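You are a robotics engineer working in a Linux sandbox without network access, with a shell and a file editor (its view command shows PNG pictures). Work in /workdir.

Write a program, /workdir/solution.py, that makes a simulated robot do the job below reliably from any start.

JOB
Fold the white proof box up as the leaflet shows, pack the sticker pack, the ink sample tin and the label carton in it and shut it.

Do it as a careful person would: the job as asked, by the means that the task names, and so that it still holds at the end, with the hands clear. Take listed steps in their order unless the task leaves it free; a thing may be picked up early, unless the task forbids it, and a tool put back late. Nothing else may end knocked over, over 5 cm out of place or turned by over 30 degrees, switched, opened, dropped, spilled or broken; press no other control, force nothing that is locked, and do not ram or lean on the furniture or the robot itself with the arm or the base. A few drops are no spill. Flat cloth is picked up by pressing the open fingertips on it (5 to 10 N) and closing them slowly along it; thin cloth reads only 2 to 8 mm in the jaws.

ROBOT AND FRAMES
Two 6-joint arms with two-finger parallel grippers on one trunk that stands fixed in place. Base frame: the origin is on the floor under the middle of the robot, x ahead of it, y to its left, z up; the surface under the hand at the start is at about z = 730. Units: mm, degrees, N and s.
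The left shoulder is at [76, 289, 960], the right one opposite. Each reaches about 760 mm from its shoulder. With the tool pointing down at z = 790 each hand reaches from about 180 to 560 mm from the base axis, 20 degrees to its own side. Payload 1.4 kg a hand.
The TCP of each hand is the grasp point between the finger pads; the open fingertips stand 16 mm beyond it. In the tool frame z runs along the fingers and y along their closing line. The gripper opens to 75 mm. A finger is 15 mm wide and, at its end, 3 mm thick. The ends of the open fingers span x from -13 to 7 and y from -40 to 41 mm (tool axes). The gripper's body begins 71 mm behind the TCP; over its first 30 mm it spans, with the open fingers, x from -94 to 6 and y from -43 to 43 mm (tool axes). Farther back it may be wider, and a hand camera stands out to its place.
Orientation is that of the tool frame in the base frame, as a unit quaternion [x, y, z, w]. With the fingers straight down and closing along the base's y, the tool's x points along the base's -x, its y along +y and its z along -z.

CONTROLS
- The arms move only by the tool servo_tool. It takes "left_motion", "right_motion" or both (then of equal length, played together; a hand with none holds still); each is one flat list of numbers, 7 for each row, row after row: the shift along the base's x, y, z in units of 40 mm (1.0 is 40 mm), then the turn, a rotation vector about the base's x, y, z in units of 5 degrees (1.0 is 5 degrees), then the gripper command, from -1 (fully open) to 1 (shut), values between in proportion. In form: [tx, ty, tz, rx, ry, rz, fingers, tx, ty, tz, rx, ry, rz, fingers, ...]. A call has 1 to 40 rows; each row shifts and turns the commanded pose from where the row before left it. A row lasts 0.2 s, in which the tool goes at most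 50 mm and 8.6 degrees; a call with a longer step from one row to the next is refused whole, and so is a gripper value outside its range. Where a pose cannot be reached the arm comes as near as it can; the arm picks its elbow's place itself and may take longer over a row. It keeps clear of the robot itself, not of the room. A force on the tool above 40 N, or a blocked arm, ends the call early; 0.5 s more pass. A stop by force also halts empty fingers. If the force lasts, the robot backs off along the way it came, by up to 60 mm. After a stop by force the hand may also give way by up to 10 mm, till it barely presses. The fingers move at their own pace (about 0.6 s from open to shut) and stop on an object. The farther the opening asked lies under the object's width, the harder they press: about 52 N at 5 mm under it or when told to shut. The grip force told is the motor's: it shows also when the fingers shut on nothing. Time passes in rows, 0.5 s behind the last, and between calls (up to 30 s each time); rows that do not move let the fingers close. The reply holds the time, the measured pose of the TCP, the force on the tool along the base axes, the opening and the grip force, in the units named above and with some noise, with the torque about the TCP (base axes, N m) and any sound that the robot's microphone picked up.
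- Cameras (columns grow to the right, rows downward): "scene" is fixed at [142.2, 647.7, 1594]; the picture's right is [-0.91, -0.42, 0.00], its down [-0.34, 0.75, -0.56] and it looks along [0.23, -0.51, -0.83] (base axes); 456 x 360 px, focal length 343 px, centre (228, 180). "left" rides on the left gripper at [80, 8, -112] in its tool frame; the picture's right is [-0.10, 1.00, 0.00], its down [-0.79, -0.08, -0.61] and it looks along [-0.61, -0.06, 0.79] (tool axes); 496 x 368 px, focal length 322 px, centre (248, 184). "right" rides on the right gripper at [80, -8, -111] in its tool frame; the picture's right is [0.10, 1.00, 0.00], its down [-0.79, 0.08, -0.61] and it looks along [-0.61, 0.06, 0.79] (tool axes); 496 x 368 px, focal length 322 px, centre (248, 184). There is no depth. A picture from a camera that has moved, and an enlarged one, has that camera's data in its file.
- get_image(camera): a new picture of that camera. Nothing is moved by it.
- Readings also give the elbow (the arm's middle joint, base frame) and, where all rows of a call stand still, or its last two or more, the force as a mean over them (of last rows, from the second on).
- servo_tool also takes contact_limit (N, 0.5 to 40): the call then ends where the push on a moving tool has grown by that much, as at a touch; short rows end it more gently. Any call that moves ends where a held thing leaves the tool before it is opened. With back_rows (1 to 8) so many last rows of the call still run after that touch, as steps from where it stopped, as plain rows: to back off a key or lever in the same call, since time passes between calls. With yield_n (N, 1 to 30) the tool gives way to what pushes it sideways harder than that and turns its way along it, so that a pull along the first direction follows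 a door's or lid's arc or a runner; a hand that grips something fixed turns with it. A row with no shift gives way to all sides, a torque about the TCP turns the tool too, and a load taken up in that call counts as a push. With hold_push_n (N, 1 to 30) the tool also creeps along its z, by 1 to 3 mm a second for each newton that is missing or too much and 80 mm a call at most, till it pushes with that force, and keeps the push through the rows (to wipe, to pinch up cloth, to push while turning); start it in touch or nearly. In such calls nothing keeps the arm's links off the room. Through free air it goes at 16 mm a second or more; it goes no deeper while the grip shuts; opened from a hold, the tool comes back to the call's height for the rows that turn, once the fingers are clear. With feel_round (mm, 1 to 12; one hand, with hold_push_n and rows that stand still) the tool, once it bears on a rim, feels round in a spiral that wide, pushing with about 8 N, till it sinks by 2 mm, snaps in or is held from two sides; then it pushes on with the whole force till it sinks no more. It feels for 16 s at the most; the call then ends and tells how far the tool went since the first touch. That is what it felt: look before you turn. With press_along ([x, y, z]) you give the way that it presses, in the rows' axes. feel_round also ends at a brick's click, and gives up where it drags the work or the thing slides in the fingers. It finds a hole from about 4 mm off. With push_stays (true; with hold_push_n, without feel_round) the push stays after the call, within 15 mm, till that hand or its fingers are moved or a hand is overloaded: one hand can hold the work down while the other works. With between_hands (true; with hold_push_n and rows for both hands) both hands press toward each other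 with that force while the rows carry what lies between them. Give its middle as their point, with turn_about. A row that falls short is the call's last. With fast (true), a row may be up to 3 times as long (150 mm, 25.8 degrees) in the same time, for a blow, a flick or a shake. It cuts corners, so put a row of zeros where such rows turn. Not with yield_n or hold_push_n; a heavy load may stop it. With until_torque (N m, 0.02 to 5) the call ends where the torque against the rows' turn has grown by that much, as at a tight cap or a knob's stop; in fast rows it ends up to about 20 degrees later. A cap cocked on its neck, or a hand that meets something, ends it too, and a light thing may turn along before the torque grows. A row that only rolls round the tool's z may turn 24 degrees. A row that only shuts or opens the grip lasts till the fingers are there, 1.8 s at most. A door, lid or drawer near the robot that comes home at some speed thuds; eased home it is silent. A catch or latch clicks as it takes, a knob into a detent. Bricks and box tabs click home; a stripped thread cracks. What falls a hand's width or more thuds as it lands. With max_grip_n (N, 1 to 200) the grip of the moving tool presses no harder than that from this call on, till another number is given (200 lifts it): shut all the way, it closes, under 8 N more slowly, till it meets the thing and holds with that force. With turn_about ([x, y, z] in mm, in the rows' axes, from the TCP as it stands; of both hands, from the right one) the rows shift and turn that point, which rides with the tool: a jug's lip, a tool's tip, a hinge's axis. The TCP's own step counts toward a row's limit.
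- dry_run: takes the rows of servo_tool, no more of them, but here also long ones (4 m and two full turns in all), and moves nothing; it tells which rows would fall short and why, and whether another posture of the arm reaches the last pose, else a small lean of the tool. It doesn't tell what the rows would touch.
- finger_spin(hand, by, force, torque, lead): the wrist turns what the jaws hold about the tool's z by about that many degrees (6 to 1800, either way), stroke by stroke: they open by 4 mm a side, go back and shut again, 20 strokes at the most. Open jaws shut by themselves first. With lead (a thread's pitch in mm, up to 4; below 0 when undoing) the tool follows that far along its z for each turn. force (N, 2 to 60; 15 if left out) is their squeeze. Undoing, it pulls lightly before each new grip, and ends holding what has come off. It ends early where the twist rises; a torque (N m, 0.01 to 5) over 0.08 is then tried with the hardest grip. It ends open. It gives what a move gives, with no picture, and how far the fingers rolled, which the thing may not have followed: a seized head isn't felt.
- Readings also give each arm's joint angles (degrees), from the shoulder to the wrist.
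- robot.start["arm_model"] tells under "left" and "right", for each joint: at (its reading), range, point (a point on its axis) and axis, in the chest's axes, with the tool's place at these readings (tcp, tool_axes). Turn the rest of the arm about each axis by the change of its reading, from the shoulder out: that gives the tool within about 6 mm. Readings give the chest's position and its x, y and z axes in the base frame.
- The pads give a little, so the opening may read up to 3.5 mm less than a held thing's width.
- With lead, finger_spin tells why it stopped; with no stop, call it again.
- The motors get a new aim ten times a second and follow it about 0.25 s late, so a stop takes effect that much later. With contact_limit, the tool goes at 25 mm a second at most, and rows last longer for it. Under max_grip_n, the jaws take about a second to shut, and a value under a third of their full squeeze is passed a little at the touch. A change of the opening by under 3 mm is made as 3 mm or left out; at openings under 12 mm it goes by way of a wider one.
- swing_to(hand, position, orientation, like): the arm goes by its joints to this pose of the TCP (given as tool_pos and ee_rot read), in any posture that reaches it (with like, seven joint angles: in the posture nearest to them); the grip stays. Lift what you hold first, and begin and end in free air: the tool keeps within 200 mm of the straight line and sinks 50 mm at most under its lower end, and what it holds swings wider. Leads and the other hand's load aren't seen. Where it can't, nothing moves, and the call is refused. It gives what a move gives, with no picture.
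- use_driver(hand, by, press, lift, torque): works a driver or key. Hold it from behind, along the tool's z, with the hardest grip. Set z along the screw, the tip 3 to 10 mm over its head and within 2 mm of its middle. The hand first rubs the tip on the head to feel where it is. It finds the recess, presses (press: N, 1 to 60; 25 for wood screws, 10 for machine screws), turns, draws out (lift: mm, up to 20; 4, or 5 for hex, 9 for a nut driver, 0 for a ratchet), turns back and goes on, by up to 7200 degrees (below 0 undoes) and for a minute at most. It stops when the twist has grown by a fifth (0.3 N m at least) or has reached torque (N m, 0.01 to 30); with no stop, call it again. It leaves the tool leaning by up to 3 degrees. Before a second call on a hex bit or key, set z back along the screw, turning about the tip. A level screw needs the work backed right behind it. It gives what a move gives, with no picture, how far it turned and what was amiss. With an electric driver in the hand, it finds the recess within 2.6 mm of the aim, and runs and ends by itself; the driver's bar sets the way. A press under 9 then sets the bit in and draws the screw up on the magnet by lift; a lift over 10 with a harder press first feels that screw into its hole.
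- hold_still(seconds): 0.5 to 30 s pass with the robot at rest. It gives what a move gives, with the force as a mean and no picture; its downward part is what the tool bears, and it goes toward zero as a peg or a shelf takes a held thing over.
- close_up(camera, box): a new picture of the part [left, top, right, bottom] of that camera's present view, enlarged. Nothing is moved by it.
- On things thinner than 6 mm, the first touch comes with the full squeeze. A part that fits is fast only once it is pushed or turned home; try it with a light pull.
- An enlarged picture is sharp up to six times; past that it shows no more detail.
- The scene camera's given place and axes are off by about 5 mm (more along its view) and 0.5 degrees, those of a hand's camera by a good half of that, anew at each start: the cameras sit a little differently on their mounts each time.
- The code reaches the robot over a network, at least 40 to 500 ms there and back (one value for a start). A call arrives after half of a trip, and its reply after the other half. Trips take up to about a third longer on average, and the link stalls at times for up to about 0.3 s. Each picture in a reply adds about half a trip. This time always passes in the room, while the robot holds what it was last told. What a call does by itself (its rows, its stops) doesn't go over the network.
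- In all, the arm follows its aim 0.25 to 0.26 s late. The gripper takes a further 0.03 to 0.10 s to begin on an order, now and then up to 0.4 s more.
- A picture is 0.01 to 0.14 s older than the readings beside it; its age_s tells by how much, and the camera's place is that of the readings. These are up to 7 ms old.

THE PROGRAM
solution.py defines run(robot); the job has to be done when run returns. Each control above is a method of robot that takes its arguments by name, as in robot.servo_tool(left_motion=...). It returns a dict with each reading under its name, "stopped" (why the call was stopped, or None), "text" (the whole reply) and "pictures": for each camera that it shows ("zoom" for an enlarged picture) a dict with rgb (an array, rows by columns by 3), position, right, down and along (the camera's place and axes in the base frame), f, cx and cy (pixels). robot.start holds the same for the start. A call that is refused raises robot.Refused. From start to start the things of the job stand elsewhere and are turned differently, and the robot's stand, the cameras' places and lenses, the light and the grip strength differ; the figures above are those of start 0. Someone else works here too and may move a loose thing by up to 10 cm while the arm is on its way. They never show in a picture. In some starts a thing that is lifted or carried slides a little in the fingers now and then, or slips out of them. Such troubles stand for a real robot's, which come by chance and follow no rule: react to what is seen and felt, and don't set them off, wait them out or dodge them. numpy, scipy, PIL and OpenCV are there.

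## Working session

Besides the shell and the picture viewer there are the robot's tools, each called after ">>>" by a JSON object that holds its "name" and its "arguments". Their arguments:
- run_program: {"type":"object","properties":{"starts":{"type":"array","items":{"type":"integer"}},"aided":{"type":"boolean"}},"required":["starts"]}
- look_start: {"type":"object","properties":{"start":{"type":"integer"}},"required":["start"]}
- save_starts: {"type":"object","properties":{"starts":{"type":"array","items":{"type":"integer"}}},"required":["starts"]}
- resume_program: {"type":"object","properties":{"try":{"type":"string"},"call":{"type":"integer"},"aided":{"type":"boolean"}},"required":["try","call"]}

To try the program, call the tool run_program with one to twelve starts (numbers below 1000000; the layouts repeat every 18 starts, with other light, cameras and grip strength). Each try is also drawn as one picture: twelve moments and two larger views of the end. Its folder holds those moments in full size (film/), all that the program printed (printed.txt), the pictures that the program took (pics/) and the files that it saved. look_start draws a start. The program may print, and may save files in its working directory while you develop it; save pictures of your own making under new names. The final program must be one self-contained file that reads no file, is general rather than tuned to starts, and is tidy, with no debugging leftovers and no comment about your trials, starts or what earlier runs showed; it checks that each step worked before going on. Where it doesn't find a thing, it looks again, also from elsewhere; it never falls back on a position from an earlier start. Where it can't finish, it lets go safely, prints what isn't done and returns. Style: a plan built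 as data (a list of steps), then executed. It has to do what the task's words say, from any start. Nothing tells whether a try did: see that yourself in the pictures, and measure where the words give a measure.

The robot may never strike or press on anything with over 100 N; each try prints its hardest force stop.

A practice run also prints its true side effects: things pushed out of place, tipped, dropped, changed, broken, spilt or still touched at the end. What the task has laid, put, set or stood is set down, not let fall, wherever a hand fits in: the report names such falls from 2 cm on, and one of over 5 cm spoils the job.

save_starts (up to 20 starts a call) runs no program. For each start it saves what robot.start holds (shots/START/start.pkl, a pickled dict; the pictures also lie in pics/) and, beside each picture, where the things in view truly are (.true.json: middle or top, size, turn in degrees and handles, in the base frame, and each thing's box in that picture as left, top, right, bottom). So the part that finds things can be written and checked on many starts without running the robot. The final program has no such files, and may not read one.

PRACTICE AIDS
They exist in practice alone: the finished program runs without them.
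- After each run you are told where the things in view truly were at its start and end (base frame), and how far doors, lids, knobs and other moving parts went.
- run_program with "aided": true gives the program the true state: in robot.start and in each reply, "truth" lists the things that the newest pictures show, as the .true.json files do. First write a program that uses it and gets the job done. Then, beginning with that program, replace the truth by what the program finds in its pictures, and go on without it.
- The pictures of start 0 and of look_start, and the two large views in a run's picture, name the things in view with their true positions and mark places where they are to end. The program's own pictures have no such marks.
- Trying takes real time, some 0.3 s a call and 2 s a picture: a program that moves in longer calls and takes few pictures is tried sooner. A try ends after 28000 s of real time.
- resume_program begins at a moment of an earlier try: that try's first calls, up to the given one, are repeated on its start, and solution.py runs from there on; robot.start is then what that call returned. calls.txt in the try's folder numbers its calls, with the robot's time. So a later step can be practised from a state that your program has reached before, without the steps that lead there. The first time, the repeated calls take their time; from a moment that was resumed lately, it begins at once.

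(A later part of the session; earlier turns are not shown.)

```bash
cd /workdir; cat src/6_eyes.py src/7_folding.py
```

```text
# ---------------------------------------------------------------- looking

BESIDE = [(350, -80), (540, -80), (580, -330), (380, -330)]     # spots from which the table's right part is seen
VIEWS = [(330, 0, 15), (300, 40, 40), (380, -60, 10), (420, 90, 10)]      # distance, side and slant of the looks at the box
PAIRS = [('back wall', 'lid'), ('front wall', 'inner wall')]      # creases whose angles are told only together
SIGHT = unit(vec(0, -.2, 1))    # in a camera's axes: the part of its picture that the fingers leave free


def viewpoint(arm, target, distance, yaw, pitch=0, lean=0):
    """The tool frame from which the hand's camera looks at a target."""
    R = turn(Z, yaw) @ turn(Y, pitch) @ turn(X, lean) @ DOWN
    return Frame(target - R @ (distance * arm.mount.R @ SIGHT + arm.mount.p), R)


class Eyes(Hands):
    """Taking pictures, and what is learnt from them."""

    def __init__(self, robot):
        super().__init__(robot)
        self.leaflet, self.board, self.items = None, None, {}

    def shoot(self, arm, reply=None):
        reply = reply or self.robot.get_image(camera=arm.hand)
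        return Picture(arm, reply['pictures'][arm.hand], silhouette(arm, self.other(arm)))

    def view(self, arm, T):
        self.travel(arm, T, 0, tolerance=99)
        self.wait(.5)
        return self.shoot(arm)

    def peer(self, arm, target, distance, side=0, slant=10):
        """A picture of a target, from as near to the wished distance, side and slant as the arm comes."""
        def cost(far, yaw, pitch, lean):
            return .05 * abs(far - distance) + .1 * (abs(yaw - side) + abs(lean)) + .2 * abs(pitch - slant)
        points = np.r_[self.box.raised(), self.things]
        options = [how for how in product((distance, .85 * distance, 1.2 * distance), (side - 30, side, side + 30), range(-20, 41, 15), (-20, 0, 20))
                   if room(viewpoint(arm, target, *how), points, WITH_FINGERS) > 25]
        how = self.choose(Reach(arm, options, lambda *how: [viewpoint(arm, target, *how)], cost))
        return self.view(arm, viewpoint(arm, target, *how))

    def find_blank(self):
        pictures = [self.shoot(arm, self.robot.start) for arm in self.arms]
        places = [(self.left, (300, 300, 1000)), (self.right, (300, -200, 1000)), (self.left, (250, 150, 1040))]
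        for picture in chain(pictures, (self.view(arm, Frame(place, turn(Y, 15) @ DOWN)) for arm, place in places)):
            fit = sight(self.box, picture, 250, 180, 10)
            if fit:
                self.box = fit.box
                return
        raise Trouble('the blank is not to be seen')

    def varied_views(self, arm, count=12):
        """Tool frames with the blank in view that differ as much as they can, none of them beyond it."""
        poses, B = [], self.box.frame()
        for u, v, *how in np.random.default_rng(0).uniform((-40, -80, 230, -130, -25, -35), (40, 160, 400, 130, 40, 35), (900, 6)):
            T = viewpoint(arm, B((u, v, 0)), *how)
            corners = T(np.r_[CORNERS, [tip()]])
            if ((T.R @ arm.mount.R @ SIGHT)[2] < -.68 and lowest(T) > 90 and corners[:, 0].max() < B.p[0] + 130 and corners[:, 1].max() < 560
                    and self.ease(arm, [T], self.things) > 8):
                poses.append(T)
        q = np.array([arm.solve(T)[0] for T in poses] + [arm.q])
        apart, picked = np.linalg.norm((q[:, None] - q) * (1, 1, 1, 1, 1, .5), axis=2), [len(poses)]
        for _ in range(min(count, len(poses))):
            picked.append(apart[picked].min(0).argmax())
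        last = picked.pop(0)
        while picked:
            last = picked.pop(apart[last, picked].argmin())
            yield poses[last]

    def learn_arms(self):
        """Learns each arm's errors from many views of the flat blank; returns the pictures."""
        pictures, sightings = [], []
        for arm in self.arms[::-1]:
            self.park(self.other(arm))
            for T in self.varied_views(arm):
                if self.passes(arm, [T]):
                    pictures.append(self.view(arm, T))
                    sightings += filter(None, [sight(self.box, pictures[-1], 64, 10, 4)])
                    if len(sightings) % 4 == 1:
                        self.box = self.box.moved(calibrate(self.arms, self.box.pose, sightings))
            if sum(fit.pictures[0].arm is arm for fit in sightings) < 5:
                raise Trouble(f'the {arm.hand} camera does not see the blank')
        self.box = self.box.moved(calibrate(self.arms, self.box.pose, sightings))
        return pictures

    def survey(self):
        """Finds the blank, learns the arms' errors, and maps the table."""
        self.find_blank()
        self.park(self.left)
        pictures = [self.peer(self.right, vec(*spot, TABLE), 420) for spot in BESIDE]
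        pictures += self.learn_arms()
        for picture in pictures:
            picture.camera = picture.arm.camera(picture.q)
        for spots in ([], [(280, 200), (560, 300)], [(280, -200), (600, -150)]):
            for x, y in spots:
                arm = self.left if y > 0 else self.right
                self.park(self.other(arm))
                pictures.append(self.peer(arm, vec(x, y, TABLE), 420))
            self.edge, self.leaflet = table_edge(self.box, pictures), leaflet_points(self.box, pictures)
            self.board = board_points(pictures, self.edge)
            if self.leaflet is not None and self.board is not None:
                break
        else:
            raise Trouble('the leaflet or the board is not to be seen')
        for name in ITEMS:
            place, miss = min((find_item(name, picture, BOARD_FLOOR) for picture in pictures[:4]), key=lambda f: f[1])
            self.items[name] = place if miss < 4 else np.r_[self.board.mean(0)[:2], BOARD_FLOOR, 0]
        self.wall = max(self.wall, self.box.frame()([(-90, 340, 0), (90, 340, 0)])[:, 1].max())
        self.list_things()

    def list_things(self):
        self.things = np.concatenate([self.leaflet, self.board, *(item_corners(*item) for item in self.items.items())])

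    def locate(self, pictures, loose, *search):
        """The model of the box that these pictures bear out best, near what is known."""
        box = self.box.moved(search_pose(self.box, pictures, *search, but=loose)[0])
        pairs = [pair for pair in PAIRS if set(pair) <= set(loose)]
        for names in pairs + [(name,) for name in loose if name not in chain(*pairs)]:
            box = box.bent(search_angles(box, pictures, names))
        return Fit(box, pictures, angles=[8 if name in loose else 2.5 for name in HINGES])

    def glance(self, arm):
        """Corrects the box's place by what a camera sees from where it is, if it sees enough."""
        self.wait(.5)
        fit = self.locate([self.shoot(arm)], (), 12, 4.8, 3)
        if fit.share() > .55 and fit.matched.sum() > 25:
            self.box = self.box.moved(fit.box.pose)
        return fit

    def look(self, arm, *loose, at=(0, 0, 0), farther=0):
        """Finds anew where the box is and how these creases are folded."""
        pictures = []
        for distance, *view in VIEWS:
            pictures.append(self.peer(arm, self.box.frame()(at), distance + farther, *view))
            for search in ((21, 7.2, 3), (120, 40, 6)) if len(pictures) > bool(loose) else ():
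                fit = self.locate(pictures, loose, *search)
                if fit.share() > .6 and all(fit.share(name) > .45 for name in loose[:2]):
                    self.box = fit.box
                    return fit
        raise Trouble('the box is not to be made out')
# ---------------------------------------------------------------- folding

SPRING = .59    # the share of its deepest fold that a crease keeps
ALONG = {'side': (-40, -20, 0, 20, 40), 'wall': (-15, 0, 15), 'wing': (-20, 0, 20), 'flap': (-20, 0, 20)}
SIDES = ['left side', 'right side']
EARS = ['left back ear', 'right back ear', 'left front ear', 'right front ear']
TRAY = dict.fromkeys(['left side', 'right side', 'left front ear', 'right front ear', 'front wall', 'wall top', 'inner wall'], 90)
ROLL = [    # the front wall's angle, the bend at its top, the finger's push, the opening and the hand's tilt
    (22, 38, 2, 0, -38), (40, 38, 2, 30, -35), (58, 38, 2, 50, -35), (74, 38, 2.5, 56, -32), (88, 40, 4, 56, -28), (90, 58, 6, 56, -22),
    (89, 76, 8, 56, -15), (87, 94, 10, 52, -10), (87, 112, 16, 46, -6), (88, 130, 12, 36, -3), (89, 148, 9, 26, 0), (90, 164, 6, 18, 0)]
PINCH = (-11 + 13j, -2j, 15, 0)


def corner_drop(lean):
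    """How far a leaning finger's corner stands out under the middle of its end."""
    return 5 * abs(sin(lean))


class Folder(Eyes):
    """Moving the blank, and folding its panels."""

    @action
    def slide(self, arm, pose):
        """Presses on the box's floor with the open fingertips and slides it to a place, without turning it."""
        pose = np.r_[pose[:2], self.box.pose[2]]

        def grips(yaw, lean):
            return [F * placed(turn(Z, yaw) @ fingers(0, lean), (3 + corner_drop(lean)) * Z) for F in (self.box.frame(), planar(*pose))]
        T0, T1 = grips(*(yield Reach(arm, product(range(0, 360, 30), range(-30, 31, 15)), grips, lambda yaw, lean: .2 * abs(lean), press=14)))
        down = [(tip(), -14 * Z)]
        drag = [(tip(), -14 * Z + 6 * (T1.p - T0.p) / (10 + np.linalg.norm(T1.p - T0.p)))]
        self.travel(arm, T0.shifted(20 * Z), OPEN, tolerance=3)
        self.move(arm, Way(T0, speed=10), Way(T0, push=down), Way(T0, push=drag), Way(T1, push=drag, speed=12), Way(T1, push=drag, rows=3))
        T = arm.true()
        self.move(arm, Way(T, push=down, rows=2), Way(T, rows=1), Way(T.shifted(45 * Z)))
        self.box = self.box.moved(pose)

    def handles(self):
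        return [name for name in SIDES if self.box.angle[name] > 55]

    @action
    def carry(self, arm, pose):
        """Takes a standing side by its faces, and slides and turns the box to a place."""
        def grip(box, side, along, flip, lean, r=32):
            angle = box.angle[SIDES[side]]
            return box.crease(SIDES[side]) * placed(fingers(angle - 90, lean, flip), vec(r * cos(angle), along, MID + r * sin(angle)))

        def poses(*how):
            return [grip(box, *how, r) for box in (self.box, self.box.moved(pose)) for r in (70, 32)]
        options = product(map(SIDES.index, self.handles()), (0, -25, 25), (1, -1), (0, -20, 20))
        above, T0, after, T1 = poses(*(yield Reach(arm, options, poses, lambda side, along, flip, lean: .1 * (abs(along) + abs(lean)))))
        self.travel(arm, above, 26, tolerance=2)
        self.move(arm, Way(T0, speed=15), Way(None, 0, rows=5), max_grip_n=30)
        self.move(arm, Way(T1.shifted(Z), speed=12), Way(None, rows=2), Way(None, 24, rows=4), Way(after))
        self.box = self.box.moved(pose)

    @action
    def hold(self, arm, spots, work):
        """Presses the blank down at one of these spots with the shut fingertips, well clear of the other hand's work."""
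        def pose(u, v, yaw, lean, z=2):
            return self.box.frame() * placed(turn(Z, yaw) @ fingers(0, lean), vec(u, v, z + corner_drop(lean)))
        options = [(*spot, yaw, lean) for spot in spots for yaw in range(0, 360, 30) for lean in range(-40, 41, 20)]
        swept = self.swept(*work)
        how = yield Reach(arm, options, lambda *how: [pose(*how), pose(*how, 70)],
                          lambda *how: .05 * abs(how[3]) - .4 * min(70, gap(spheres(arm, arm.solve(pose(*how))[0]), swept)), press=16)
        self.travel(arm, pose(*how, 15), 0, tolerance=3)
        self.move(arm, Way(pose(*how, 3), speed=10), Way(pose(*how), push=[(tip(), -16 * Z)]))

    @action
    def ratchet(self, arm, name, top):
        """One finger holds the blank down inside a crease, the other bites the panel's edge, and the hand tips over."""
        C, length, now = self.box.crease(name), HINGES[name][3], max(0, self.box.angle[name])
        first, last = (length * cis(a) + 7 for a in (now, top))
        span, tilts = first.real, {min(np.angle(last / first, True), t) for t in (52, 46, 40)}
        press, grip = 26 - 4 * (now > 12), (13, 11, 15)[len(self.failed) % 3]

        def pose(along, flip, w, tilt, z=2):
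            return C * placed(fingers(tilt, 0, flip), vec(-7, along, z), tip(-flip, w))

        def poses(along, flip, most):
            return [*(pose(along, flip, span, t) for t in (most, 0, most / 2)), pose(along, flip, span + 8, 0, 60)]

        def cost(along, flip, most):
            return .02 * abs(along) + .05 * arm.load(arm.solve(pose(along, flip, length, 25))[0], vec(0, 0, -20, 0, 0, 0))[1] - .8 * most
        along, flip, most = yield Reach(arm, product(ALONG[name[-4:]], (1, -1), tilts), poses, cost, [name], 25)
        at = partial(pose, along, flip)

        def way(w, tilt, ask, down, lift=0, pull=0, **timing):
            return Way(at(w, tilt), ask, [(tip(-flip, w), -down * Z), (tip(flip, w), lift * Z - pull * C.R[:, 0])], **timing)
        self.travel(arm, at(span + 9, -3, 14 + length * sin(now)), span + 9, tolerance=1.2)
        self.move(arm, Way(at(span + 9, -3, 4), speed=12), way(span + 9, -3, span + 9, press - 7, -6))
        self.move(arm, way(span, -3, span - 22, press - 7, -6, 2, rows=9), max_grip_n=grip)
        for tilts in ((0, 3, 6), (10, 14), (18, 22), np.linspace(22, max(22, most), 6)[1:]):
            ways = [way(span - .15 * max(0, t - 22), t, span - 22, press - .15 * max(0, t - 22), min(t - 2, 3), 2, rows=3) for t in tilts]
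            if not self.move(arm, *ways, max_grip_n=grip) or (now < 12 and arm.opening < span - 19):
                break
        else:
            self.wait(6)
        w = min(arm.opening + 25, OPEN)
        self.move(arm, way(w, tilts[-1], w, 16, rows=3), way(w, 6, w, 6, speed=14), Way(at(w, 6, 4)), Way(at(w, 6, 16 + length)), max_grip_n=45)

    @action
    def roll(self, arm, name, top):
        """Takes a standing panel by its faces and bends it over."""
        C, now = self.box.crease(name), self.box.angle[name]
        start, end = max(now, 75), min(88, SPRING * top + 8)

        def pose(along, flip, angle, r=10):
            return C * placed(fingers(angle - 90, 0, flip), vec(r * cos(angle), along, MID + r * sin(angle)))

        def poses(along, flip, most):
            return [*(pose(along, flip, a) for a in np.linspace(most, start, 3)), pose(along, flip, start, 60)]
        along, flip, top = yield Reach(arm, product(ALONG[name[-4:]], (1, -1), {min(top, t) for t in range(128, 153, 3)}), poses,
                                       lambda along, flip, most: .02 * abs(along) - most, [name], 10)
        at, w = partial(pose, along, flip), 26 + 2 * HINGES[name][3] * sin(start - now)
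        self.travel(arm, at(start, 55), w, tolerance=1.5)
        self.move(arm, Way(at(start, 10 + w / 2 * cos(start)), speed=15), Way(at(start), 0, rows=6), max_grip_n=45)
        self.move(arm, *[Way(at(start + f * (top - start)), push=[(tip(), -(3 + 7 * f) * Z)], twist=-.6 * f * C.R[:, 1], rows=1) for f in np.linspace(0, 1, 30)])
        self.wait(12)
        self.move(arm, *[Way(at(a), rows=1) for a in np.linspace(top, end, 16)], Way(None, 30, rows=3), Way(at(end, 60)))

    @action
    def lay(self, arm, name, top):
        """One finger holds the blank down well inside a crease while the other closes on the standing panel and lays it over."""
        C, length, now = self.box.crease(name), HINGES[name][3], self.box.angle[name]
        foot, path = -min(OPEN - 8 - length * cos(now), length + 4), []
        for angle in np.linspace(now, top, 9):
            spot = (.68 * length - 2j) * cis(angle) - foot
            tilt = np.angle(spot, True)
            path.append((angle, max(abs(spot), length * cos(angle - tilt) - foot * cos(tilt)), tilt))

        def pose(along, flip, w, tilt, z=2):
            return C * placed(fingers(tilt, 0, flip), vec(foot, along, z), tip(-flip, w))

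        def cost(along, flip):
            return .02 * abs(along) + .05 * arm.load(arm.solve(pose(along, flip, length, 25))[0], vec(0, 0, -20, 0, 0, 0))[1]
        along, flip = yield Reach(arm, product(ALONG[name[-4:]], (1, -1)), lambda *how: [pose(*how, OPEN, 1, 60), *(pose(*how, *p[1:]) for p in path[::-3])],
                                  cost, [name], 24)
        at = partial(pose, along, flip)

        def way(w, tilt, down=0, **timing):
            return Way(at(w, tilt), w, [(tip(-flip, w), -20 * Z), (tip(flip, w), -down * Z)], **timing)
        self.travel(arm, at(OPEN, 1, 14 + length * sin(now)), OPEN, tolerance=1.5)
        self.move(arm, Way(at(OPEN, 1, 4), speed=12), way(OPEN, 1))
        self.move(arm, way(OPEN, .6 * path[0][2]), *[way(w, tilt, max(0, -6 * cos(a)), rows=3) for a, w, tilt in path], max_grip_n=45)
        self.wait(10)
        self.move(arm, way(min(arm.opening + 25, OPEN), path[-1][2], rows=3), way(OPEN, 4, speed=14), Way(at(OPEN, 4, 4)), Way(at(OPEN, 4, 16 + length)))

    @action
    def roll_ear(self, arm, name, top):
        """Takes an upright ear by its faces and turns it round its crease."""
        side, at, out, _ = HINGES[name]
        outward, start = np.sign(at[0]), self.box.angle[name]

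        def pose(flip, lean, wall, angle, up=0):
            R = np.array([np.cross(flip * Z, -outward * X), flip * Z, -outward * X]).T @ turn(Y, lean)
            return self.box.bent({side: wall, name: angle}).panel(name) * placed(R, vec(outward * (116 + up), at[1] + 36 * out[1], MID))

        def poses(*how):
            return [pose(*how, start, 50), *(pose(*how, a) for a in np.linspace(start, top, 4)), pose(*how, 80, 50)]
        how = yield Reach(arm, product((1, -1), (0, -10, 10, -20, 20), (84, 88)), poses, lambda flip, lean, wall: .2 * abs(lean) + .3 * (wall - 84))
        self.travel(arm, pose(*how, start, 36), 30, tolerance=2)
        self.move(arm, Way(pose(*how, start), speed=15))
        self.move(arm, Way(None, 0, rows=4), max_grip_n=24)
        self.move(arm, *[Way(pose(*how, a), rows=1) for a in np.linspace(start, top, 21)[1:]])
        self.wait(15)
        self.move(arm, *[Way(pose(*how, a), rows=1) for a in np.linspace(top, 78, 10)[1:]], Way(None, 24, rows=3), Way(pose(*how, 78, 50)))

    @action
    def roll_front(self, arm):
        """Lifts the front wall with one finger, then folds the inner wall over the ears and down between the fingers."""
        C = self.box.crease('front wall')
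        edge = C.inv()(self.box.panel('inner wall')((0, -192.6, 0)))[0]
        # the inner fingertip's place and push as (out from the crease) + 1j * (up), the opening and the tilt
        path = [(edge + 14 + 4j, 0, 0, -42), (edge - 9 + 4j, 0, 0, -42), (edge - 14 + 20j, 2j, 0, -40)]
        for wall, bend, push, w, tilt in ROLL:
            spot = MID * 1j + 50.1 * cis(wall) + 6.7 * cis(wall + max(12, bend - 122)) + (36 - 1j) * cis(wall + bend)
            path.append((spot, push * cis(wall + bend + 90), w, tilt))

        def pose(lean, flip, spot, _, w, tilt):
            lean *= np.clip((70 - spot.real) / 70, 0, 1)
            return C * placed(fingers(tilt, lean, flip), vec(spot.real, -40, spot.imag + corner_drop(lean)), tip(-flip, w))
        lean, flip = yield Reach(arm, product((20, 30), (1, -1)), lambda *how: [pose(*how, *p) for p in (*path[::3], PINCH)], lambda lean, flip: .1 * lean)
        self.travel(arm, pose(lean, flip, *path[0]), 0, tolerance=1.5)
        for spot, push, w, tilt in (*path[1:], PINCH):
            T, force = pose(lean, flip, spot, push, w, tilt), [(tip(-flip, w), C.R @ vec(push.real, 0, push.imag))]
            self.move(arm, Way(T, w, force, speed=8), Way(T, w, force, rows=1), max_grip_n=45)
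            self.settle(arm, T, 5, tries=5, gain=.5)
        arm.extra[:] = 0
        self.pinch = arm.true()
        self.move(arm, Way(self.pinch, 0, rows=6), max_grip_n=20)
        self.box = self.box.bent({**TRAY, 'wall top': 58, 'inner wall': 122})
        if arm.opening > 12:
            raise Trouble('the inner wall has not come down')

    @action
    def press_top(self, arm, other):
        """Presses on the front wall's top while the other hand eases the inner wall's tabs over their slots."""
        def pose(yaw, lean, tilt, z):
            return self.box.crease('front wall') * placed(turn(Y, -tilt) @ turn(X, lean) @ turn(Z, yaw) @ fingers(), vec(-6, 68, z))
        how = yield Reach(arm, product((60, 90, 120, 240, 270, 300), (-20, -10), (10, 20)), lambda *how: [pose(*how, 85), pose(*how, 52)],
                          lambda yaw, lean, tilt: -.2 * (abs(lean) + tilt), press=35)
        self.travel(arm, pose(*how, 85), 0, tolerance=3)
        self.glance(arm)
        self.track(arm, pose(*how, 62), tolerance=1)
        self.move(arm, Way(pose(*how, 54), push=[(tip(), -4 * Z)], speed=4))
        for force, w in ((15, 0), (25, 12), (32, 0), (35, 12), (35, 0), (35, 15)):
            self.move(arm, Way(pose(*how, 53), push=[(tip(), -force * Z)]))
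            self.move(other, Way(self.pinch, w, push=[(tip(), -4 * Z)], rows=8), max_grip_n=20)
            if self.sounds.count('click') >= 2:
                break
        self.move(other, Way(self.pinch, 20, rows=4))
        self.move(arm, Way(pose(*how, 52), push=[(tip(), -33 * Z)]))
        self.wait(5)
        self.let_go(arm)
        self.let_go(other, 26)
        self.box = self.box.bent(TRAY)
```

```bash
cd /workdir; cat src/2_arms.py src/8b_packing.py; cat dev/x_shut.py dev/x_all.py; cat dev/harness.py; cat dev/l.sh dev/v.sh
```

```text
# ---------------------------------------------------------------- arms

JOINTS = [0, 1, 3, 4, 5, 6]
STIFFNESS = vec(80, 80, 80, 10, 10, 10)          # N m per radian
FRICTION = vec(.15, .6, .4, .5, .2, .1)          # degrees by which a moving joint trails
SAG = vec(-.15, -.27, -.89, -1.1, .14, 0) / 50   # unread bending per degree of posture
SAG_ZERO = vec(40, 20, 95, 55, 90, 0)
MOST_LEAD = 115                                  # mm by which the aim may lie beyond the tool without a stop
STRETCHED = vec(0, 0, 90, 0, 90, 0)


class Chain:
    """Forward and inverse kinematics of one arm as its motors read it."""

    def __init__(self, start, hand):
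        m = start['arm_model'][hand]
        chest = vec(0, 0, 960)
        self.at = np.array(m['at'])[JOINTS]
        self.range = np.array(m['range'])[JOINTS]
        self.points = np.array(m['point'])[JOINTS] + chest
        self.axes = np.array([unit(np.array(a)) for a in np.array(m['axis'])[JOINTS]])
        self.tool = Frame(m['tcp'] + chest, Rot.from_matrix(np.array(m['tool_axes']).T).as_matrix())
        self.tool, self.points, self.axes = self.links(STRETCHED)
        self.at, self.axes = STRETCHED, np.round(self.axes)
        self.wrist = self.tool.inv()(vec(self.points[4, 0], *self.points[5, 1:]))

    def links(self, q):
        """The tool's frame, and each joint's point and axis."""
        F, points, axes = Frame(), [], []
        for p, a, d in zip(self.points, self.axes, q - self.at):
            points.append(F(p))
            axes.append(F.R @ a)
            F = F * about(p, a, d)
        return F * self.tool, np.array(points), np.array(axes)

    def solve(self, T):
        """Joint angles for a tool frame, and how many degrees they keep from their limits."""
        P, A = self.points, self.axes
        w = T(self.wrist) - P[0]
        az = np.arctan2(w[1], w[0])
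        M = turn(Z, -np.degrees(az)) @ T.R @ self.tool.R.T
        pitch, side, roll = np.arctan2(-M[2, 0], M[0, 0]), np.arcsin(np.clip(M[1, 0], -1, 1)), np.arctan2(-M[1, 2], M[1, 1])
        plane = (P[:, 0] - P[0, 0]) + 1j * (P[:, 2] - P[0, 2])
        upper, fore = plane[2] - plane[1], plane[3] - plane[2]
        d = np.hypot(w[0], w[1]) + 1j * w[2] - (P[4, 0] - P[3, 0]) * np.exp(-1j * pitch) - plane[1]
        c = (abs(d) ** 2 + abs(upper) ** 2 - abs(fore) ** 2) / (2 * abs(d) * abs(upper))
        elbow = abs(upper) * np.exp(1j * (np.angle(d) + np.arccos(np.clip(c, -1, 1))))
        q2, q23 = -np.angle(elbow / upper), -np.angle((d - elbow) / fore)
        q = STRETCHED + wrap(np.degrees([az * A[0, 2], q2, q23 - q2, pitch - q23, side * A[4, 2], roll * A[5, 0]]))
        stretch = (abs(upper) + abs(fore) - abs(d) - 4) / 2
        return q, min((q - self.range[:, 0]).min(), (self.range[:, 1] - q).min(), stretch)


class Way:
    """One leg of a motion: where the tool goes, its opening, and the forces it is to put on things there."""

    def __init__(self, tool=None, width=None, push=(), twist=(0, 0, 0), rows=None, speed=25, by_joints=False):
        self.twist = 1000 * np.array(twist, float)
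        self.tool, self.width, self.push, self.rows, self.speed, self.by_joints = tool, width, push, rows, speed, by_joints


class Arm:
    """One arm: its true pose from the readings, and rows that make up for its soft, sticky joints."""

    def __init__(self, start, hand):
        self.hand, self.chain = hand, Chain(start, hand)
        self.error = np.zeros(15)       # joint offsets, shift of the foot, shift and turn of the camera; learnt from pictures
        self.read(start)
        p = start['pictures'][hand]
        axes = Rot.from_matrix(np.array([p['right'], p['down'], p['along']]).T).as_matrix()
        self.mount = self.told.inv() * Frame(p['position'], axes)
        self.width = self.opening
        self.resync()

    def read(self, reply):
        h = self.hand
        self.q = np.array(reply[h + '_joint angles'])[JOINTS]
        self.told = Frame(reply[h + '_tool_pos'], Rot.from_quat(reply[h + '_ee_rot']).as_matrix())
        self.opening, self.force = reply[h + '_gripper_width'], np.array(reply[h + '_contact_force'])
        self.torque, self.squeeze = np.array(reply[h + '_wrist_torque']), reply[h + '_gripper_force']

    def resync(self, lost=False):
        """After a stop the robot's aim is about where the tool stands."""
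        self.command, self.goal, self.wrench = self.told, self.q.copy(), np.zeros(6)
        self.slide, self.extra, self.lost, self.push = np.zeros(6), np.zeros(6), lost, ()

    def lose(self, aim, rows):
        """After a row that fell short the robot's aim lies somewhere near that row's end."""
        self.resync(True)
        for row in np.array(rows):
            aim = Frame(aim.p + 40 * row[:3], from_rotvec(5 * row[3:6]) @ aim.R)
        self.command = aim

    def true(self, q=None, error=None):
        q, e = self.q if q is None else q, self.error if error is None else error
        T = self.chain.links(q + e[:6] + SAG * (q - SAG_ZERO))[0]
        return Frame(T.p + e[6:9], T.R)

    def camera(self, q, error=None):
        e = self.error if error is None else error
        return self.true(q, e) * Frame(self.mount.p + e[9:12], self.mount.R @ from_rotvec(e[12:]))

    def miss(self, T):
        return np.linalg.norm(self.true()(tip()) - T(tip()))

    def solve(self, T):
        q, _ = self.chain.solve(Frame(T.p - self.error[6:9], T.R))
        q = (q - self.error[:6] + SAG * SAG_ZERO) / (1 + SAG)
        return q, min(_, (q - self.chain.range[:, 0]).min(), (self.chain.range[:, 1] - q).min())

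    def rows(self, ways):
        out, before = [], dict(vars(self))
        for way in ways:
            q0, T0, w0 = self.goal, self.true(self.goal), self.wrench
            T1 = T0 if way.tool is None else way.tool
            q1, w1 = self.solve(T1)[0], np.r_[0, 0, 0, way.twist]
            for at, force in way.push:
                w1 += np.r_[force, np.cross(T1.R @ at, force)]
            swing = rotvec(T1.R @ T0.R.T)
            n = way.rows or int(np.ceil(max(1, np.linalg.norm(T1.p - T0.p) / way.speed, np.linalg.norm(swing) / min(7.5, way.speed / 4),
                                            np.linalg.norm((w1 - w0)[:3]) / 4)))
            self.width, self.push = self.width if way.width is None else way.width, way.push
            for f in np.arange(1, n + 1) / n:
                q, margin = (q0 + f * (q1 - q0), 9) if way.by_joints else self.solve(
                    Frame(T0.p + f * (T1.p - T0.p), from_rotvec(f * swing) @ T0.R))
                if margin < -2:
                    vars(self).update(before)
                    raise OutOfReach(f'the {self.hand} hand does not reach')
                out += self.step(q, w0 + f * (w1 - w0))
        return out

    def load(self, q, wrench):
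        """How far each joint's aim has to lie ahead for a force and torque, and how far the tool's aim then does."""
        T, P, A = self.chain.links(q)
        load = (np.cross(A, T.p - P) @ wrench[:3] + A @ wrench[3:]) / 1000 / STIFFNESS
        lead = np.linalg.norm(load @ np.cross(A, T.p - P))
        return np.degrees(load) * min(1, MOST_LEAD / (1e-9 + lead)), lead

    def within_limits(self, q):
        return np.clip(q, *(self.chain.range + (.5, -.5)).T)

    def pressing(self, q, force):
        """The joints' aim for a downward force."""
        return self.within_limits(q + self.load(q, vec(0, 0, -force, 0, 0, 0))[0])

    def step(self, q, wrench):
        load = self.load(q, wrench)[0]
        pressing = (np.abs(load) > 1) & (np.abs(q - self.goal) < .6)
        self.slide = np.where(pressing, np.sign(load), np.clip(self.slide + (q - self.goal) / .15, -1, 1))
        self.goal, self.wrench = q, wrench
        T = self.chain.links(self.within_limits(q + self.extra + FRICTION * self.slide + load))[0]
        shift, swing = T.p - self.command.p, rotvec(T.R @ self.command.R.T)
        n = int(np.ceil(max(1, np.linalg.norm(shift) / 49, np.linalg.norm(swing) / 8.4)))
        self.command = T
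        return [[*shift / 40 / n, *swing / 5 / n, float(np.clip(1 - self.width / 37.5, -1, 1))]] * n

    def insist(self, gain=.8):
        """Under a load that is not known well: aim farther by what the joints still miss."""
        most = np.degrees(vec(5, 9, 7, 3, 3, 2) / STIFFNESS)
        self.extra = np.clip(self.extra + gain * (self.goal - self.q), -most, most)


def tip(side=0, width=0):
    """The end of a finger (side 1 or -1), or the point between both, in the tool frame."""
    return vec(-3, side * width / 2, 16)


def placed(R, at, point=tip()):
    """The tool frame with axes R that has its given point at a place."""
    return Frame(at - R @ point, R)
# ---------------------------------------------------------------- packing

def grasp(place, turned, lean, tilt):
    """The tool frame that takes an item across its width."""
    x, y, z, yaw = place
    height = 3 + corner_drop(lean) + 10 * cos(lean) + 26 * abs(sin(tilt))
    return planar(x, y, yaw, z) * placed(turn(Z, 90 + turned) @ fingers(tilt, lean), height * Z, tip() - 10 * Z)


class Packer(Closer):
    """Finding the items and laying them in the box."""

    def inside(self, place):
        return np.abs(self.box.frame().inv()(place[:3])[:2]).max() < 72

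    def spot_item(self, name, picture, most=2.5):
        """Notes where an item is, if this picture shows it well enough."""
        place, miss = find_item(name, picture, self.items[name][2])
        if place is not None:
            on_board = cv2.pointPolygonTest(np.float32(self.board[:, :2]), tuple(map(float, place[:2])), False) > 0
            place, miss = find_item(name, picture, BOARD_FLOOR if on_board else TABLE + 3 * self.inside(place))
        if miss < most:
            self.items[name] = place
            self.list_things()
        return miss < most

    def seek_item(self, name):
        """Looks for an item where it was, then in the box and over the table."""
        x, y = self.items[name][:2]
        for spot, distance in (((x, y), 280), ((x, y), 420), (self.box.pose[:2], 350), *((spot, 400) for spot in BESIDE)):
            with suppress(OutOfReach):
                if self.spot_item(name, self.peer(self.right, vec(*spot, TABLE), distance), 3.5):
                    return
        raise Trouble(f'the {name} is not to be seen')

    @action
    def transfer(self, arm, name):
        """Takes an item and sets it down in the box; gives up where it is not where it was seen or is not held."""
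        item, seen = ITEMS[name], self.items[name]
        wide, B = item.width + 16, self.box.frame()

        def grips(turned, lean, tilt, laid):
            goal = (*B((*item.spot, 3)), self.box.pose[2] + laid - turned)
            return grasp(self.items[name], turned, lean, tilt), grasp(goal, turned, lean, tilt)

        def poses(*how):
            take, put = grips(*how)
            return [take.shifted(60 * Z), take, put.shifted(66 * Z), put]
        turns = (0, 180) if item.width < item.length else range(0, 360, 30)
        how = yield Reach(arm, product(turns, range(-40, 41, 10), (0, -8, 8), (0, 180)), poses, lambda turned, lean, tilt, laid: .15 * abs(lean) + abs(tilt))
        self.travel(arm, grips(*how)[0].shifted(60 * Z), OPEN, tolerance=3)
        self.wait(.5)
        if not self.spot_item(name, self.shoot(arm)) or np.linalg.norm(self.items[name][:2] - seen[:2]) > 20:
            return
        self.items[name][3] = seen[3] + wrap(2 * (self.items[name][3] - seen[3])) / 2 * (item.width < item.length)
        take, put = grips(*how)
        self.track(arm, take.shifted(36 * Z), wide, 1.2, max_grip_n=item.grip)
        self.move(arm, Way(take, speed=8), Way(take, rows=2))
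        if arm.miss(take) < 6:
            self.move(arm, Way(None, 0, rows=10))
        if abs(arm.opening - item.width) < 7 and self.move(arm, Way(take.shifted(25 * Z), speed=8)):
            self.travel(arm, put.shifted(62 * Z), tolerance=1.5)
            self.move(arm, Way(put.shifted(5 * Z), speed=10), Way(put, speed=3), Way(put, push=[(tip(), -1.5 * Z)], rows=4))
            self.items[name] = np.r_[B((*item.spot, 3)), self.box.pose[2]]
        T = arm.true(arm.goal)
        self.move(arm, Way(T, wide - 2, rows=4), Way(T.shifted(70 * Z), speed=12))

    @action
    def draw_near(self, arm, name):
        """Presses on an item with the open fingertips and draws it toward the shoulder."""
        x, y, z, yaw = self.items[name]
        toward = unit((arm.chain.points[0] - (x, y, z)) * (1, 1, 0))
        top = vec(x, y, z + ITEMS[name].height + 1) + 8 * toward

        def pose(flip, lean):
            return placed(np.array([-toward, np.cross(toward, Z), Z]).T @ turn(Z, 90) @ fingers(0, lean, flip), top + corner_drop(lean) * Z)
        T = pose(*(yield Reach(arm, product((1, -1), range(-60, 61, 10)), lambda *how: [pose(*how).shifted(by) for by in (40 * Z, 0, 70 * toward)],
                               lambda flip, lean: .2 * abs(lean))))
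        self.travel(arm, T.shifted(20 * Z), 30, tolerance=2)
        down = [(tip(), -5 * Z)]
        self.move(arm, Way(T, speed=6), Way(T, push=down), Way(T.shifted(70 * toward), push=down, speed=6), Way(T.shifted(70 * toward), push=down, rows=2))
        self.let_go(arm)
        self.items[name][:3] += 70 * toward
def run(robot): drive(P,robot,go,('088_start13',1344))
def go(j,tap):
    wait,settle=Job.wait,Job.settle
    def wait2(j,s):
        wait(j,s)
        if s>=5: truth(j,tap,j.right,caller(),'BW LID FL')
    def settle2(j,arm,*p,**k):
        settle(j,arm,*p,**k)
        if k.get('gain')==.6: truth(j,tap,j.right,f'{[j.box.frame().inv()(a.true()(tip()))[1:] for a in j.arms]}'.replace('array',''),'BW LID FL')
    Job.wait=wait2; Job.settle=settle2
    j.shut(); j.leave(); mark(tap,'shut')
def run(robot): drive(P,robot,go)
def go(j,tap): steps(P,j,tap,0)
"""development harness: logging, truth, checkpoints.  Loaded by a stub solution.py"""
import sys,os,pickle,traceback,importlib.util,time,inspect
import numpy as np
sys.path.insert(0,'/workdir/dev')
from an import boxpose
np.set_printoptions(precision=1,suppress=True,linewidth=200)
SHORT={'left side':'LS','right side':'RS','front wall':'FW','wall top':'WT','inner wall':'IW','back wall':'BW','lid':'LID','lid flap':'FL','left lid wing':'LW','right lid wing':'RW','left front ear':'LFE','right front ear':'RFE','left back ear':'LBE','right back ear':'RBE'}
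def load(path):
    spec=importlib.util.spec_from_file_location('prog',path); P=importlib.util.module_from_spec(spec); sys.modules['prog']=P; spec.loader.exec_module(P); return P
class Tap:
    """counts calls, records pictures and truth"""
    def __init__(s,r): s.r=r; s.n=0; s.start=r.start; s.Refused=r.Refused; s.rec=[]; s.truth={}; s.fresh=set(); s.seen=set(); s.t=0; s.last=''; s.job=None; s.log=open('log.txt','w'); s.take(r.start)
    def say(s,*a,v=0): print(('    ' if v else '')+' '.join(str(x) for x in a),file=s.log,flush=True)
    def take(s,r):
        if r.get('truth'):
            s.truth.update({t['name']:t for t in r['truth']}); s.fresh={t['name'] for t in r['truth']}
    def pose(s):
        if 'white proof box' not in s.fresh: return None
        o,y=boxpose([s.truth[k] for k in s.fresh]); return np.array([o[0],o[1],y])
    def angles(s): return {k:s.truth['white proof box '+k]['now'] for k in SHORT if 'white proof box '+k in s.fresh}
    def __getattr__(s,k):
        f=getattr(s.r,k)
        def g(**a):
            s.n+=1; r=f(**a); s.t=r.get('time',s.t)
            if k in('get_image','close_up'):
                s.take(r); j=s.job
                s.rec.append(dict(n=s.n,cam=a['camera'],pic=list(r['pictures'].values())[0],truth=r.get('truth'),q={x.hand:x.q.copy() for x in j.arms},w={x.hand:x.opening for x in j.arms},err={x.hand:x.error.copy() for x in j.arms},pose=j.box.pose.copy(),angle=dict(j.box.angle)))
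            elif k=='dry_run':
                if 'would fall short' in r['text']: s.say('dry',r['text'][:170],v=1)
            else:
                ex=[l[:170] for l in r['text'].split('\n') if l and not l.startswith(('time','left_','right_','chest','left joints allow','right joints allow','stops so','head pan')) and (l not in s.seen or 'hardest' not in l)]; s.seen|=set(r['text'].split('\n'))&{l for l in r['text'].split('\n') if 'hardest' in l}
                if ex: s.say('  !!',s.n,caller(),*ex)
            return r
        return g
def caller():
    out=[]; f=sys._getframe(1)
    while f:
        if f.f_globals.get('__name__') in('prog',) or f.f_code.co_name=='go':
            if f.f_code.co_name not in('play','move','run','<genexpr>','do','<listcomp>'): out.append(f.f_code.co_name)
        f=f.f_back
    return '<'.join(out[:2])
def why(P,j,reach):
    arm=reach.arm; pts=np.r_[j.box.raised(reach.but),j.things]; out=[]; beside=P.spheres(j.other(arm),j.other(arm).q)
    for o in reach.options:
        M=[]; Ts=reach.poses(*o)
        for T in Ts:
            q,m=arm.solve(T); S=P.spheres(arm,q); M.append([m,P.room(T,pts)-3,P.trunk_gap(S[:-2])/2,P.gap(S,beside)/2])
        for q in P.aims(arm,Ts,reach.press): S=P.spheres(arm,q); M.append([99,99,P.trunk_gap(S[:-2])/2,P.gap(S,beside)/2])
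        M=np.array(M); out.append((M.min(),o,M.min(0),M.argmin(0)))
    r=max(out,key=lambda r:r[0]); return f'{np.array(r[1],float)} ik,room,trunk,other {r[2]} {r[3]}'
def instrument(P,tap):
    H=P.Hands; play=H.play; choose=H.choose
    def play2(j,*parts,**o):
        r=play(j,*parts,**o); B=j.box.frame().inv()
        for a,_ in parts:
            tap.say(tap.n,caller(),a.hand[0],B(a.true()(P.tip())),'miss',B.R@(a.true()(P.tip())-a.true(a.goal)(P.tip())),'w',a.opening,'F',np.round(B.R@a.force),'dq',a.q-a.goal,v=1)
        return r
    def choose2(j,reach):
        reach=reach._replace(options=list(reach.options)); arm,poses=reach.arm,reach.poses
        try: o=choose(j,reach)
        except P.Trouble: tap.say('  why',caller(),why(P,j,reach)); raise
        if not caller().startswith('peer'): tap.last=getattr(poses,'__qualname__','').split('.')[1]+str([round(float(v)) for v in o]).replace(' ','')
        tap.say('choose',caller(),arm.hand[0],np.array(o,float),'ease %.1f'%next(j.rated(reach._replace(options=[o]),False))[1],v=1); return o
    H.play=play2; H.choose=choose2
    route=P.Job.route
    def route2(j,needs):
        t=time.process_time(); r=route(j,needs)
        if r[0] is not None or r[1]<len(needs): tap.say('  route',needs[0][1].__name__,f'{r[1]}/{len(needs)}',needs[r[1]][1].__name__ if r[1]<len(needs) else '',j.box.pose,'->',r[0],'%.0fs'%(time.process_time()-t))
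        return r
    P.Job.route=route2
    if hasattr(P.Eyes,'look'):
        look=P.Eyes.look
        def look2(j,*a,**k):
            old=dict(j.box.angle); n=len(tap.rec); r=look(j,*a,**k); tp=tap.pose(); ta=tap.angles()
            if tp is not None:
                if not hasattr(j,'gauge'): j.gauge=j.box.pose-tp
                tp=tp+j.gauge
            tap.rec[-1]['after']=(j.box.pose.copy(),dict(j.box.angle))
            tap.say(f'  {tap.last} p{n}-{len(tap.rec)-1} t{tap.t:.0f}',j.box.pose,'' if tp is None else f'e{j.box.pose-tp}','s%.2f'%r.share(),
                    *[f"{v}={j.box.angle[k]:.0f}"+(f"({ta[k]:.0f})" if k in ta else '') for k,v in SHORT.items() if abs(j.box.angle[k]-old[k])>3 or abs(j.box.angle[k]-ta.get(k,j.box.angle[k]))>4])
            return r
        P.Eyes.look=look2
    glance=P.Eyes.glance
    def glance2(j,arm):
        old=j.box.pose.copy(); r=glance(j,arm); tp=tap.pose()
        tap.say(f'  glance p{len(tap.rec)-1} s%.2f n%.0f'%(r.share(),r.matched.sum()),'by',r.box.pose-old,'' if tp is None else f'e{r.box.pose-tp-j.gauge}'); return r
    P.Eyes.glance=glance2
def mark(tap,note=''):
    j=tap.job; pickle.dump(({k:v for k,v in vars(j).items() if k!='robot'},tap.truth),open(f'state_{tap.n}.pkl','wb')); tap.say('==',tap.n,f't{tap.t:.0f}',note)
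def drive(P,robot,go,resume=None,cls='Job'):
    tap=Tap(robot); instrument(P,tap); C=getattr(P,cls)
    if isinstance(resume,list):
        def off(r):
            d=pickle.load(open(f'/workdir/runs/{r[0]}/state_{r[1]}.pkl','rb'))[0]
            return sum(np.abs(a.q-np.array(robot.start[a.hand+'_joint angles'])[P.JOINTS]).sum() for a in d['arms'])
        resume=min(resume,key=off); tap.say('resume',resume,'off %.1f'%off(resume))
    if resume:
        j=C.__new__(C); d,tap.truth=pickle.load(open(f'/workdir/runs/{resume[0]}/state_{resume[1]}.pkl','rb')); vars(j).update(dict(failed=[],shunned=[],chosen=None),**d); j.robot=tap; tap.n=resume[1]
        for a in j.arms: a.push=getattr(a,'push',())
    else:
        j=C(tap); pickle.dump({k:v for k,v in robot.start.items()},open('start.pkl','wb'))
    tap.job=j
    try: go(j,tap)
    except Exception: tap.say(traceback.format_exc()[-600:])
    finally: pickle.dump(tap.rec,open('rec.pkl','wb')); tap.say('end',tap.n,f't{tap.t:.0f}')
def steps(P,j,tap,first,last=99):
    P.print=lambda *a: (tap.say('PRINT',*a),mark(tap,'trouble'))
    for i,(what,*how) in list(enumerate(P.PLAN))[first:last]:
        j.attempt(*how)
        if i==0: tap.say('blank',j.box.pose,tap.pose(),'edge',j.edge,'pics',len(tap.rec)); j.look(j.left)
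        mark(tap,f'{i} {what}')
    j.leave()
def truth(j,tap,arm,note='',keys=None):
    """a picture only for the sake of the truth"""
    tap.get_image(camera=arm.hand); ta=tap.angles(); tp=tap.pose()
    if tp is not None and hasattr(j,'gauge'): tp=tp+j.gauge-j.box.pose
    tap.say('  T',tap.n,note,f'p{len(tap.rec)-1}',tp,*[f'{SHORT[k]}={v:.0f}' for k,v in ta.items() if (SHORT[k] in keys.split() if keys else abs(v)>2)])
EARS_DONE=[('080_start0',793),('080_start6',971),('080_start10',1011),('080_start11',669),('080_start13',791),('080_start16',750)]
#!/bin/bash
# l.sh RUN STARTS...  short logs
r=$1; shift
for s in "$@"; do echo "=== $s"; grep -v "^    \|^  File\|^Traceback\|^$\|^~\|^\^" /workdir/runs/${r}_start$s/log.txt | sed 's/ hand out of reach, approached as far as the arm can//; s/; the commanded pose is now the measured one//; s/ (the readings are from after the stop)//; s/ p\([0-9]*\)-\([0-9]*\) t[0-9]*/ p\2/; s/  */ /g' | cut -c1-${W:-170} | tail -${N:-60}; done
#!/bin/bash
# v.sh RUN START FROM TO  verbose lines by call number
awk -v a=$3 -v b=$4 '{n=($1=="!!")?$2:$1} n+0>=a && n+0<=b' /workdir/runs/$1_start$2/log.txt | grep -v "travel<view" | sed 's/<[a-z_]*//; s/  */ /g; s/\[ /[/g; s/; the commanded pose is now the measured one//' | cut -c1-${W:-150}
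```

```bash
cd /workdir; ls runs | tail -40 | tr '\n' ' '; d=$(ls -d runs/073*); echo $d; ls $d; grep -v "travel<view" $d/log.txt | cut -c1-190 | tail -60
```

```text
075_start15 075_start16 075_start17 075_start6 075_start9 076_start11 076_start13 076_start15 076_start16 076_start17 076_start9 077_start11 077_start13 077_start15 077_start16 077_start17 077_start9 078_start13 079_start13 080_start0 080_start10 080_start11 080_start13 080_start16 080_start6 081_start11 082_start11 082_start13 082_start16 082_start6 083_start11 083_start13 083_start16 084_start13 085_start13 086_start13 087_start13 088_start13 089_start13 090_start13 runs/073_start13
calls.txt
film
film.png
log.txt
pics
printed.txt
rec.pkl
solution.py
state_529.pkl
state_557.pkl
state_569.pkl
    ramp fore 2.6 [-0.7 68.8 56.2] w 0.0 sq 0.6 F [-1.3  1.9  8.9] lead 18
      right [ -0. -70.  64.] [ -0.9 -68.6  64.1] w 0.0 sq 8.2 F [ 0.2 -0.4 -0.6] lead 14
  pic0  [378. 131.  -4.] z 731.0 tilt 0 BW=89 LID=66 FL=78
    ramp fore 3.0 [-0.8 68.2 56.9] w 0.0 sq 0.1 F [-3.   2.8  9.5] lead 18
      right [  0. -58.  68.] [ -0.7 -57.9  67.7] w 0.0 sq 8.1 F [-2.4 -3.  -0.4] lead 12
  pic1  [378. 131.  -4.] z 731.0 tilt 0 BW=90 LID=62 FL=92
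    ramp fore 3.0 [-0.4 69.  58. ] w 0.0 sq 0.0 F [ 2.3  3.1 10.1] lead 19
      right [ -0. -46.  72.] [ -1.2 -46.4  71.3] w 0.0 sq 8.1 F [-3.1 -4.2 -0.1] lead 12
  pic2  [378. 131.  -4.] z 731.0 tilt 0 LID=59 FL=106
    ramp fore 2.2 [-0.5 65.9 59.2] w 0.0 sq 0.5 F [-0.4  0.7  4.6] lead 10
      right [ -0. -62.  68.] [ -0.5 -61.8  69.8] w 0.0 sq 7.9 F [ 1.1  1.  -0.3] lead 3
  pic3  [378. 128.  -4.] z 731.0 tilt 0 FL=65
    ramp fore 1.4 [-0.6 66.7 58.5] w 0.0 sq 0.3 F [-0.4 -0.5  6.1] lead 11
      right [  0. -80.  64.] [ -0.8 -80.8  63.1] w 0.0 sq 7.9 F [ 0.5  1.  -2.4] lead 8
  pic4  [378. 128.  -4.] z 731.0 tilt 0 
    free fore 0.7 [-0.6 67.1 59. ] w 0.0 sq 0.5 F [-2.6 -0.6  2.6] lead 7
      right [   0. -118.   66.] [  -1.3 -118.    65.7] w 0.0 sq 8.5 F [ 1.6  1.7 -1.6] lead 5
  pic5  [378. 128.  -4.] z 731.0 tilt 0 
== call 529 
    before fore 0.7 [-0.6 67.1 59. ] w 0.0 sq 0.5 F [-2.2 -1.1  3.2] lead 7
      right [  0.  -79.5 123.8] [  1.  -79.4 125. ] w 0.0 sq 8.0 F [-0.5 -1.7  0.1] lead 4
  pic6  [378. 128.  -4.] z 731.0 tilt 0 
    61 75 fore 0.7 [-0.7 68.  59.1] w 0.0 sq 0.8 F [-0.5  0.3  2.4] lead 6
      right [  0.  -75.7 106.6] [ -1.7 -76.5 105.2] w 0.0 sq 8.2 F [-1.4 -1.2  0.6] lead 5
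  pic7  [377. 129.  -4.] z 731.0 tilt 0 BW=88 LID=65 FL=72
    61 95 fore 1.5 [-0.8 69.8 58.3] w 0.0 sq 0.1 F [-1.1  0.5  4.4] lead 9
      right [  0.  -66.8 101.5] [ -0.2 -65.6 101.5] w 0.0 sq 7.8 F [-1.  -3.6  1.8] lead 7
  pic8  [377. 129.  -4.] z 731.0 tilt 0 BW=84 LID=68 FL=90
    63 108 fore 3.1 [-1.1 68.5 56.7] w 0.0 sq 1.0 F [1.9 4.1 8.2] lead 15
      right [  0.  -61.8  94.7] [  1.1 -62.   92.9] w 0.0 sq 7.8 F [ 0.  -4.3  1.3] lead 12
  pic9  [377. 129.  -4.] z 731.0 tilt 0 LID=71 FL=106
    75 106 fore 3.1 [-0.6 65.3 52.4] w 0.0 sq 0.1 F [ 1.1  3.6 10.2] lead 19
      right [  0.  -68.5  63.7] [ -3.6 -70.8  60.7] w 0.0 sq 8.1 F [-3.  -5.2  0.9] lead 22
  pic10  [377. 129.  -4.] z 731.0 tilt 0 BW=87 LID=83
    79 102 fore 3.3 [-1.2 65.3 50.8] w 0.0 sq 0.0 F [ 1.1  4.7 12.7] lead 23
      right [ -0.  -71.1  52.6] [ -0.7 -71.4  50.9] w 0.0 sq 8.1 F [-3.9 -6.1  2.3] lead 24
  pic11  [377. 129.  -4.] z 731.0 tilt 0 LID=86
    off fore 2.7 [-1.2 64.1 47.5] w 0.0 sq 0.0 F [-0.6  1.2 11.8] lead 26
      right [   0. -105.   70.] [  -0.3 -105.9   70.2] w 0.0 sq 7.9 F [ 1.3  2.6 -2.2] lead 5
  pic12  [377. 129.  -4.] z 731.0 tilt 0 BW=89 LID=93 FL=86
== call 557 
   dry every row is in reach
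   choose 12 right (90, -10)
    75 [  0.1 -54.3  75.9] w 0.0 sq 8.5 F [-1.1 -1.   0.8] lead 8
  pic13  [377. 129.  -4.] z 731.0 tilt 0 
    62 [ -0.5 -54.9  62.7] w 0.0 sq 7.8 F [ 0.4 -0.3  1.6] lead 8
  pic14  [377. 129.  -4.] z 731.0 tilt 0 
    53 [ -0.1 -55.8  52.9] w 0.0 sq 8.4 F [-0.8 -1.2  0.9] lead 7
  pic15  [377. 129.  -4.] z 731.0 tilt 0 
    8 N [ -3.2 -61.5  42.6] w 0.0 sq 7.8 F [-1.7 -3.8  6.9] lead 34
  pic16  [377. 129.  -4.] z 731.0 tilt 0 
    14 N [ -3.1 -61.4  42. ] w 0.0 sq 8.1 F [ 2.8  1.7 13.2] lead 60
  pic17  [377. 129.  -4.] z 731.0 tilt 0 
== call 569 
  pic18  [377. 129.  -4.] z 731.0 tilt 0 
  pic19  [377. 129.  -4.] z 732.0 tilt 0 BW=88 LID=95 FL=85
  pic20  [377. 129.  -4.] z 732.0 tilt 0 
  pic21  [377. 129.  -4.] z 732.0 tilt 0 
```

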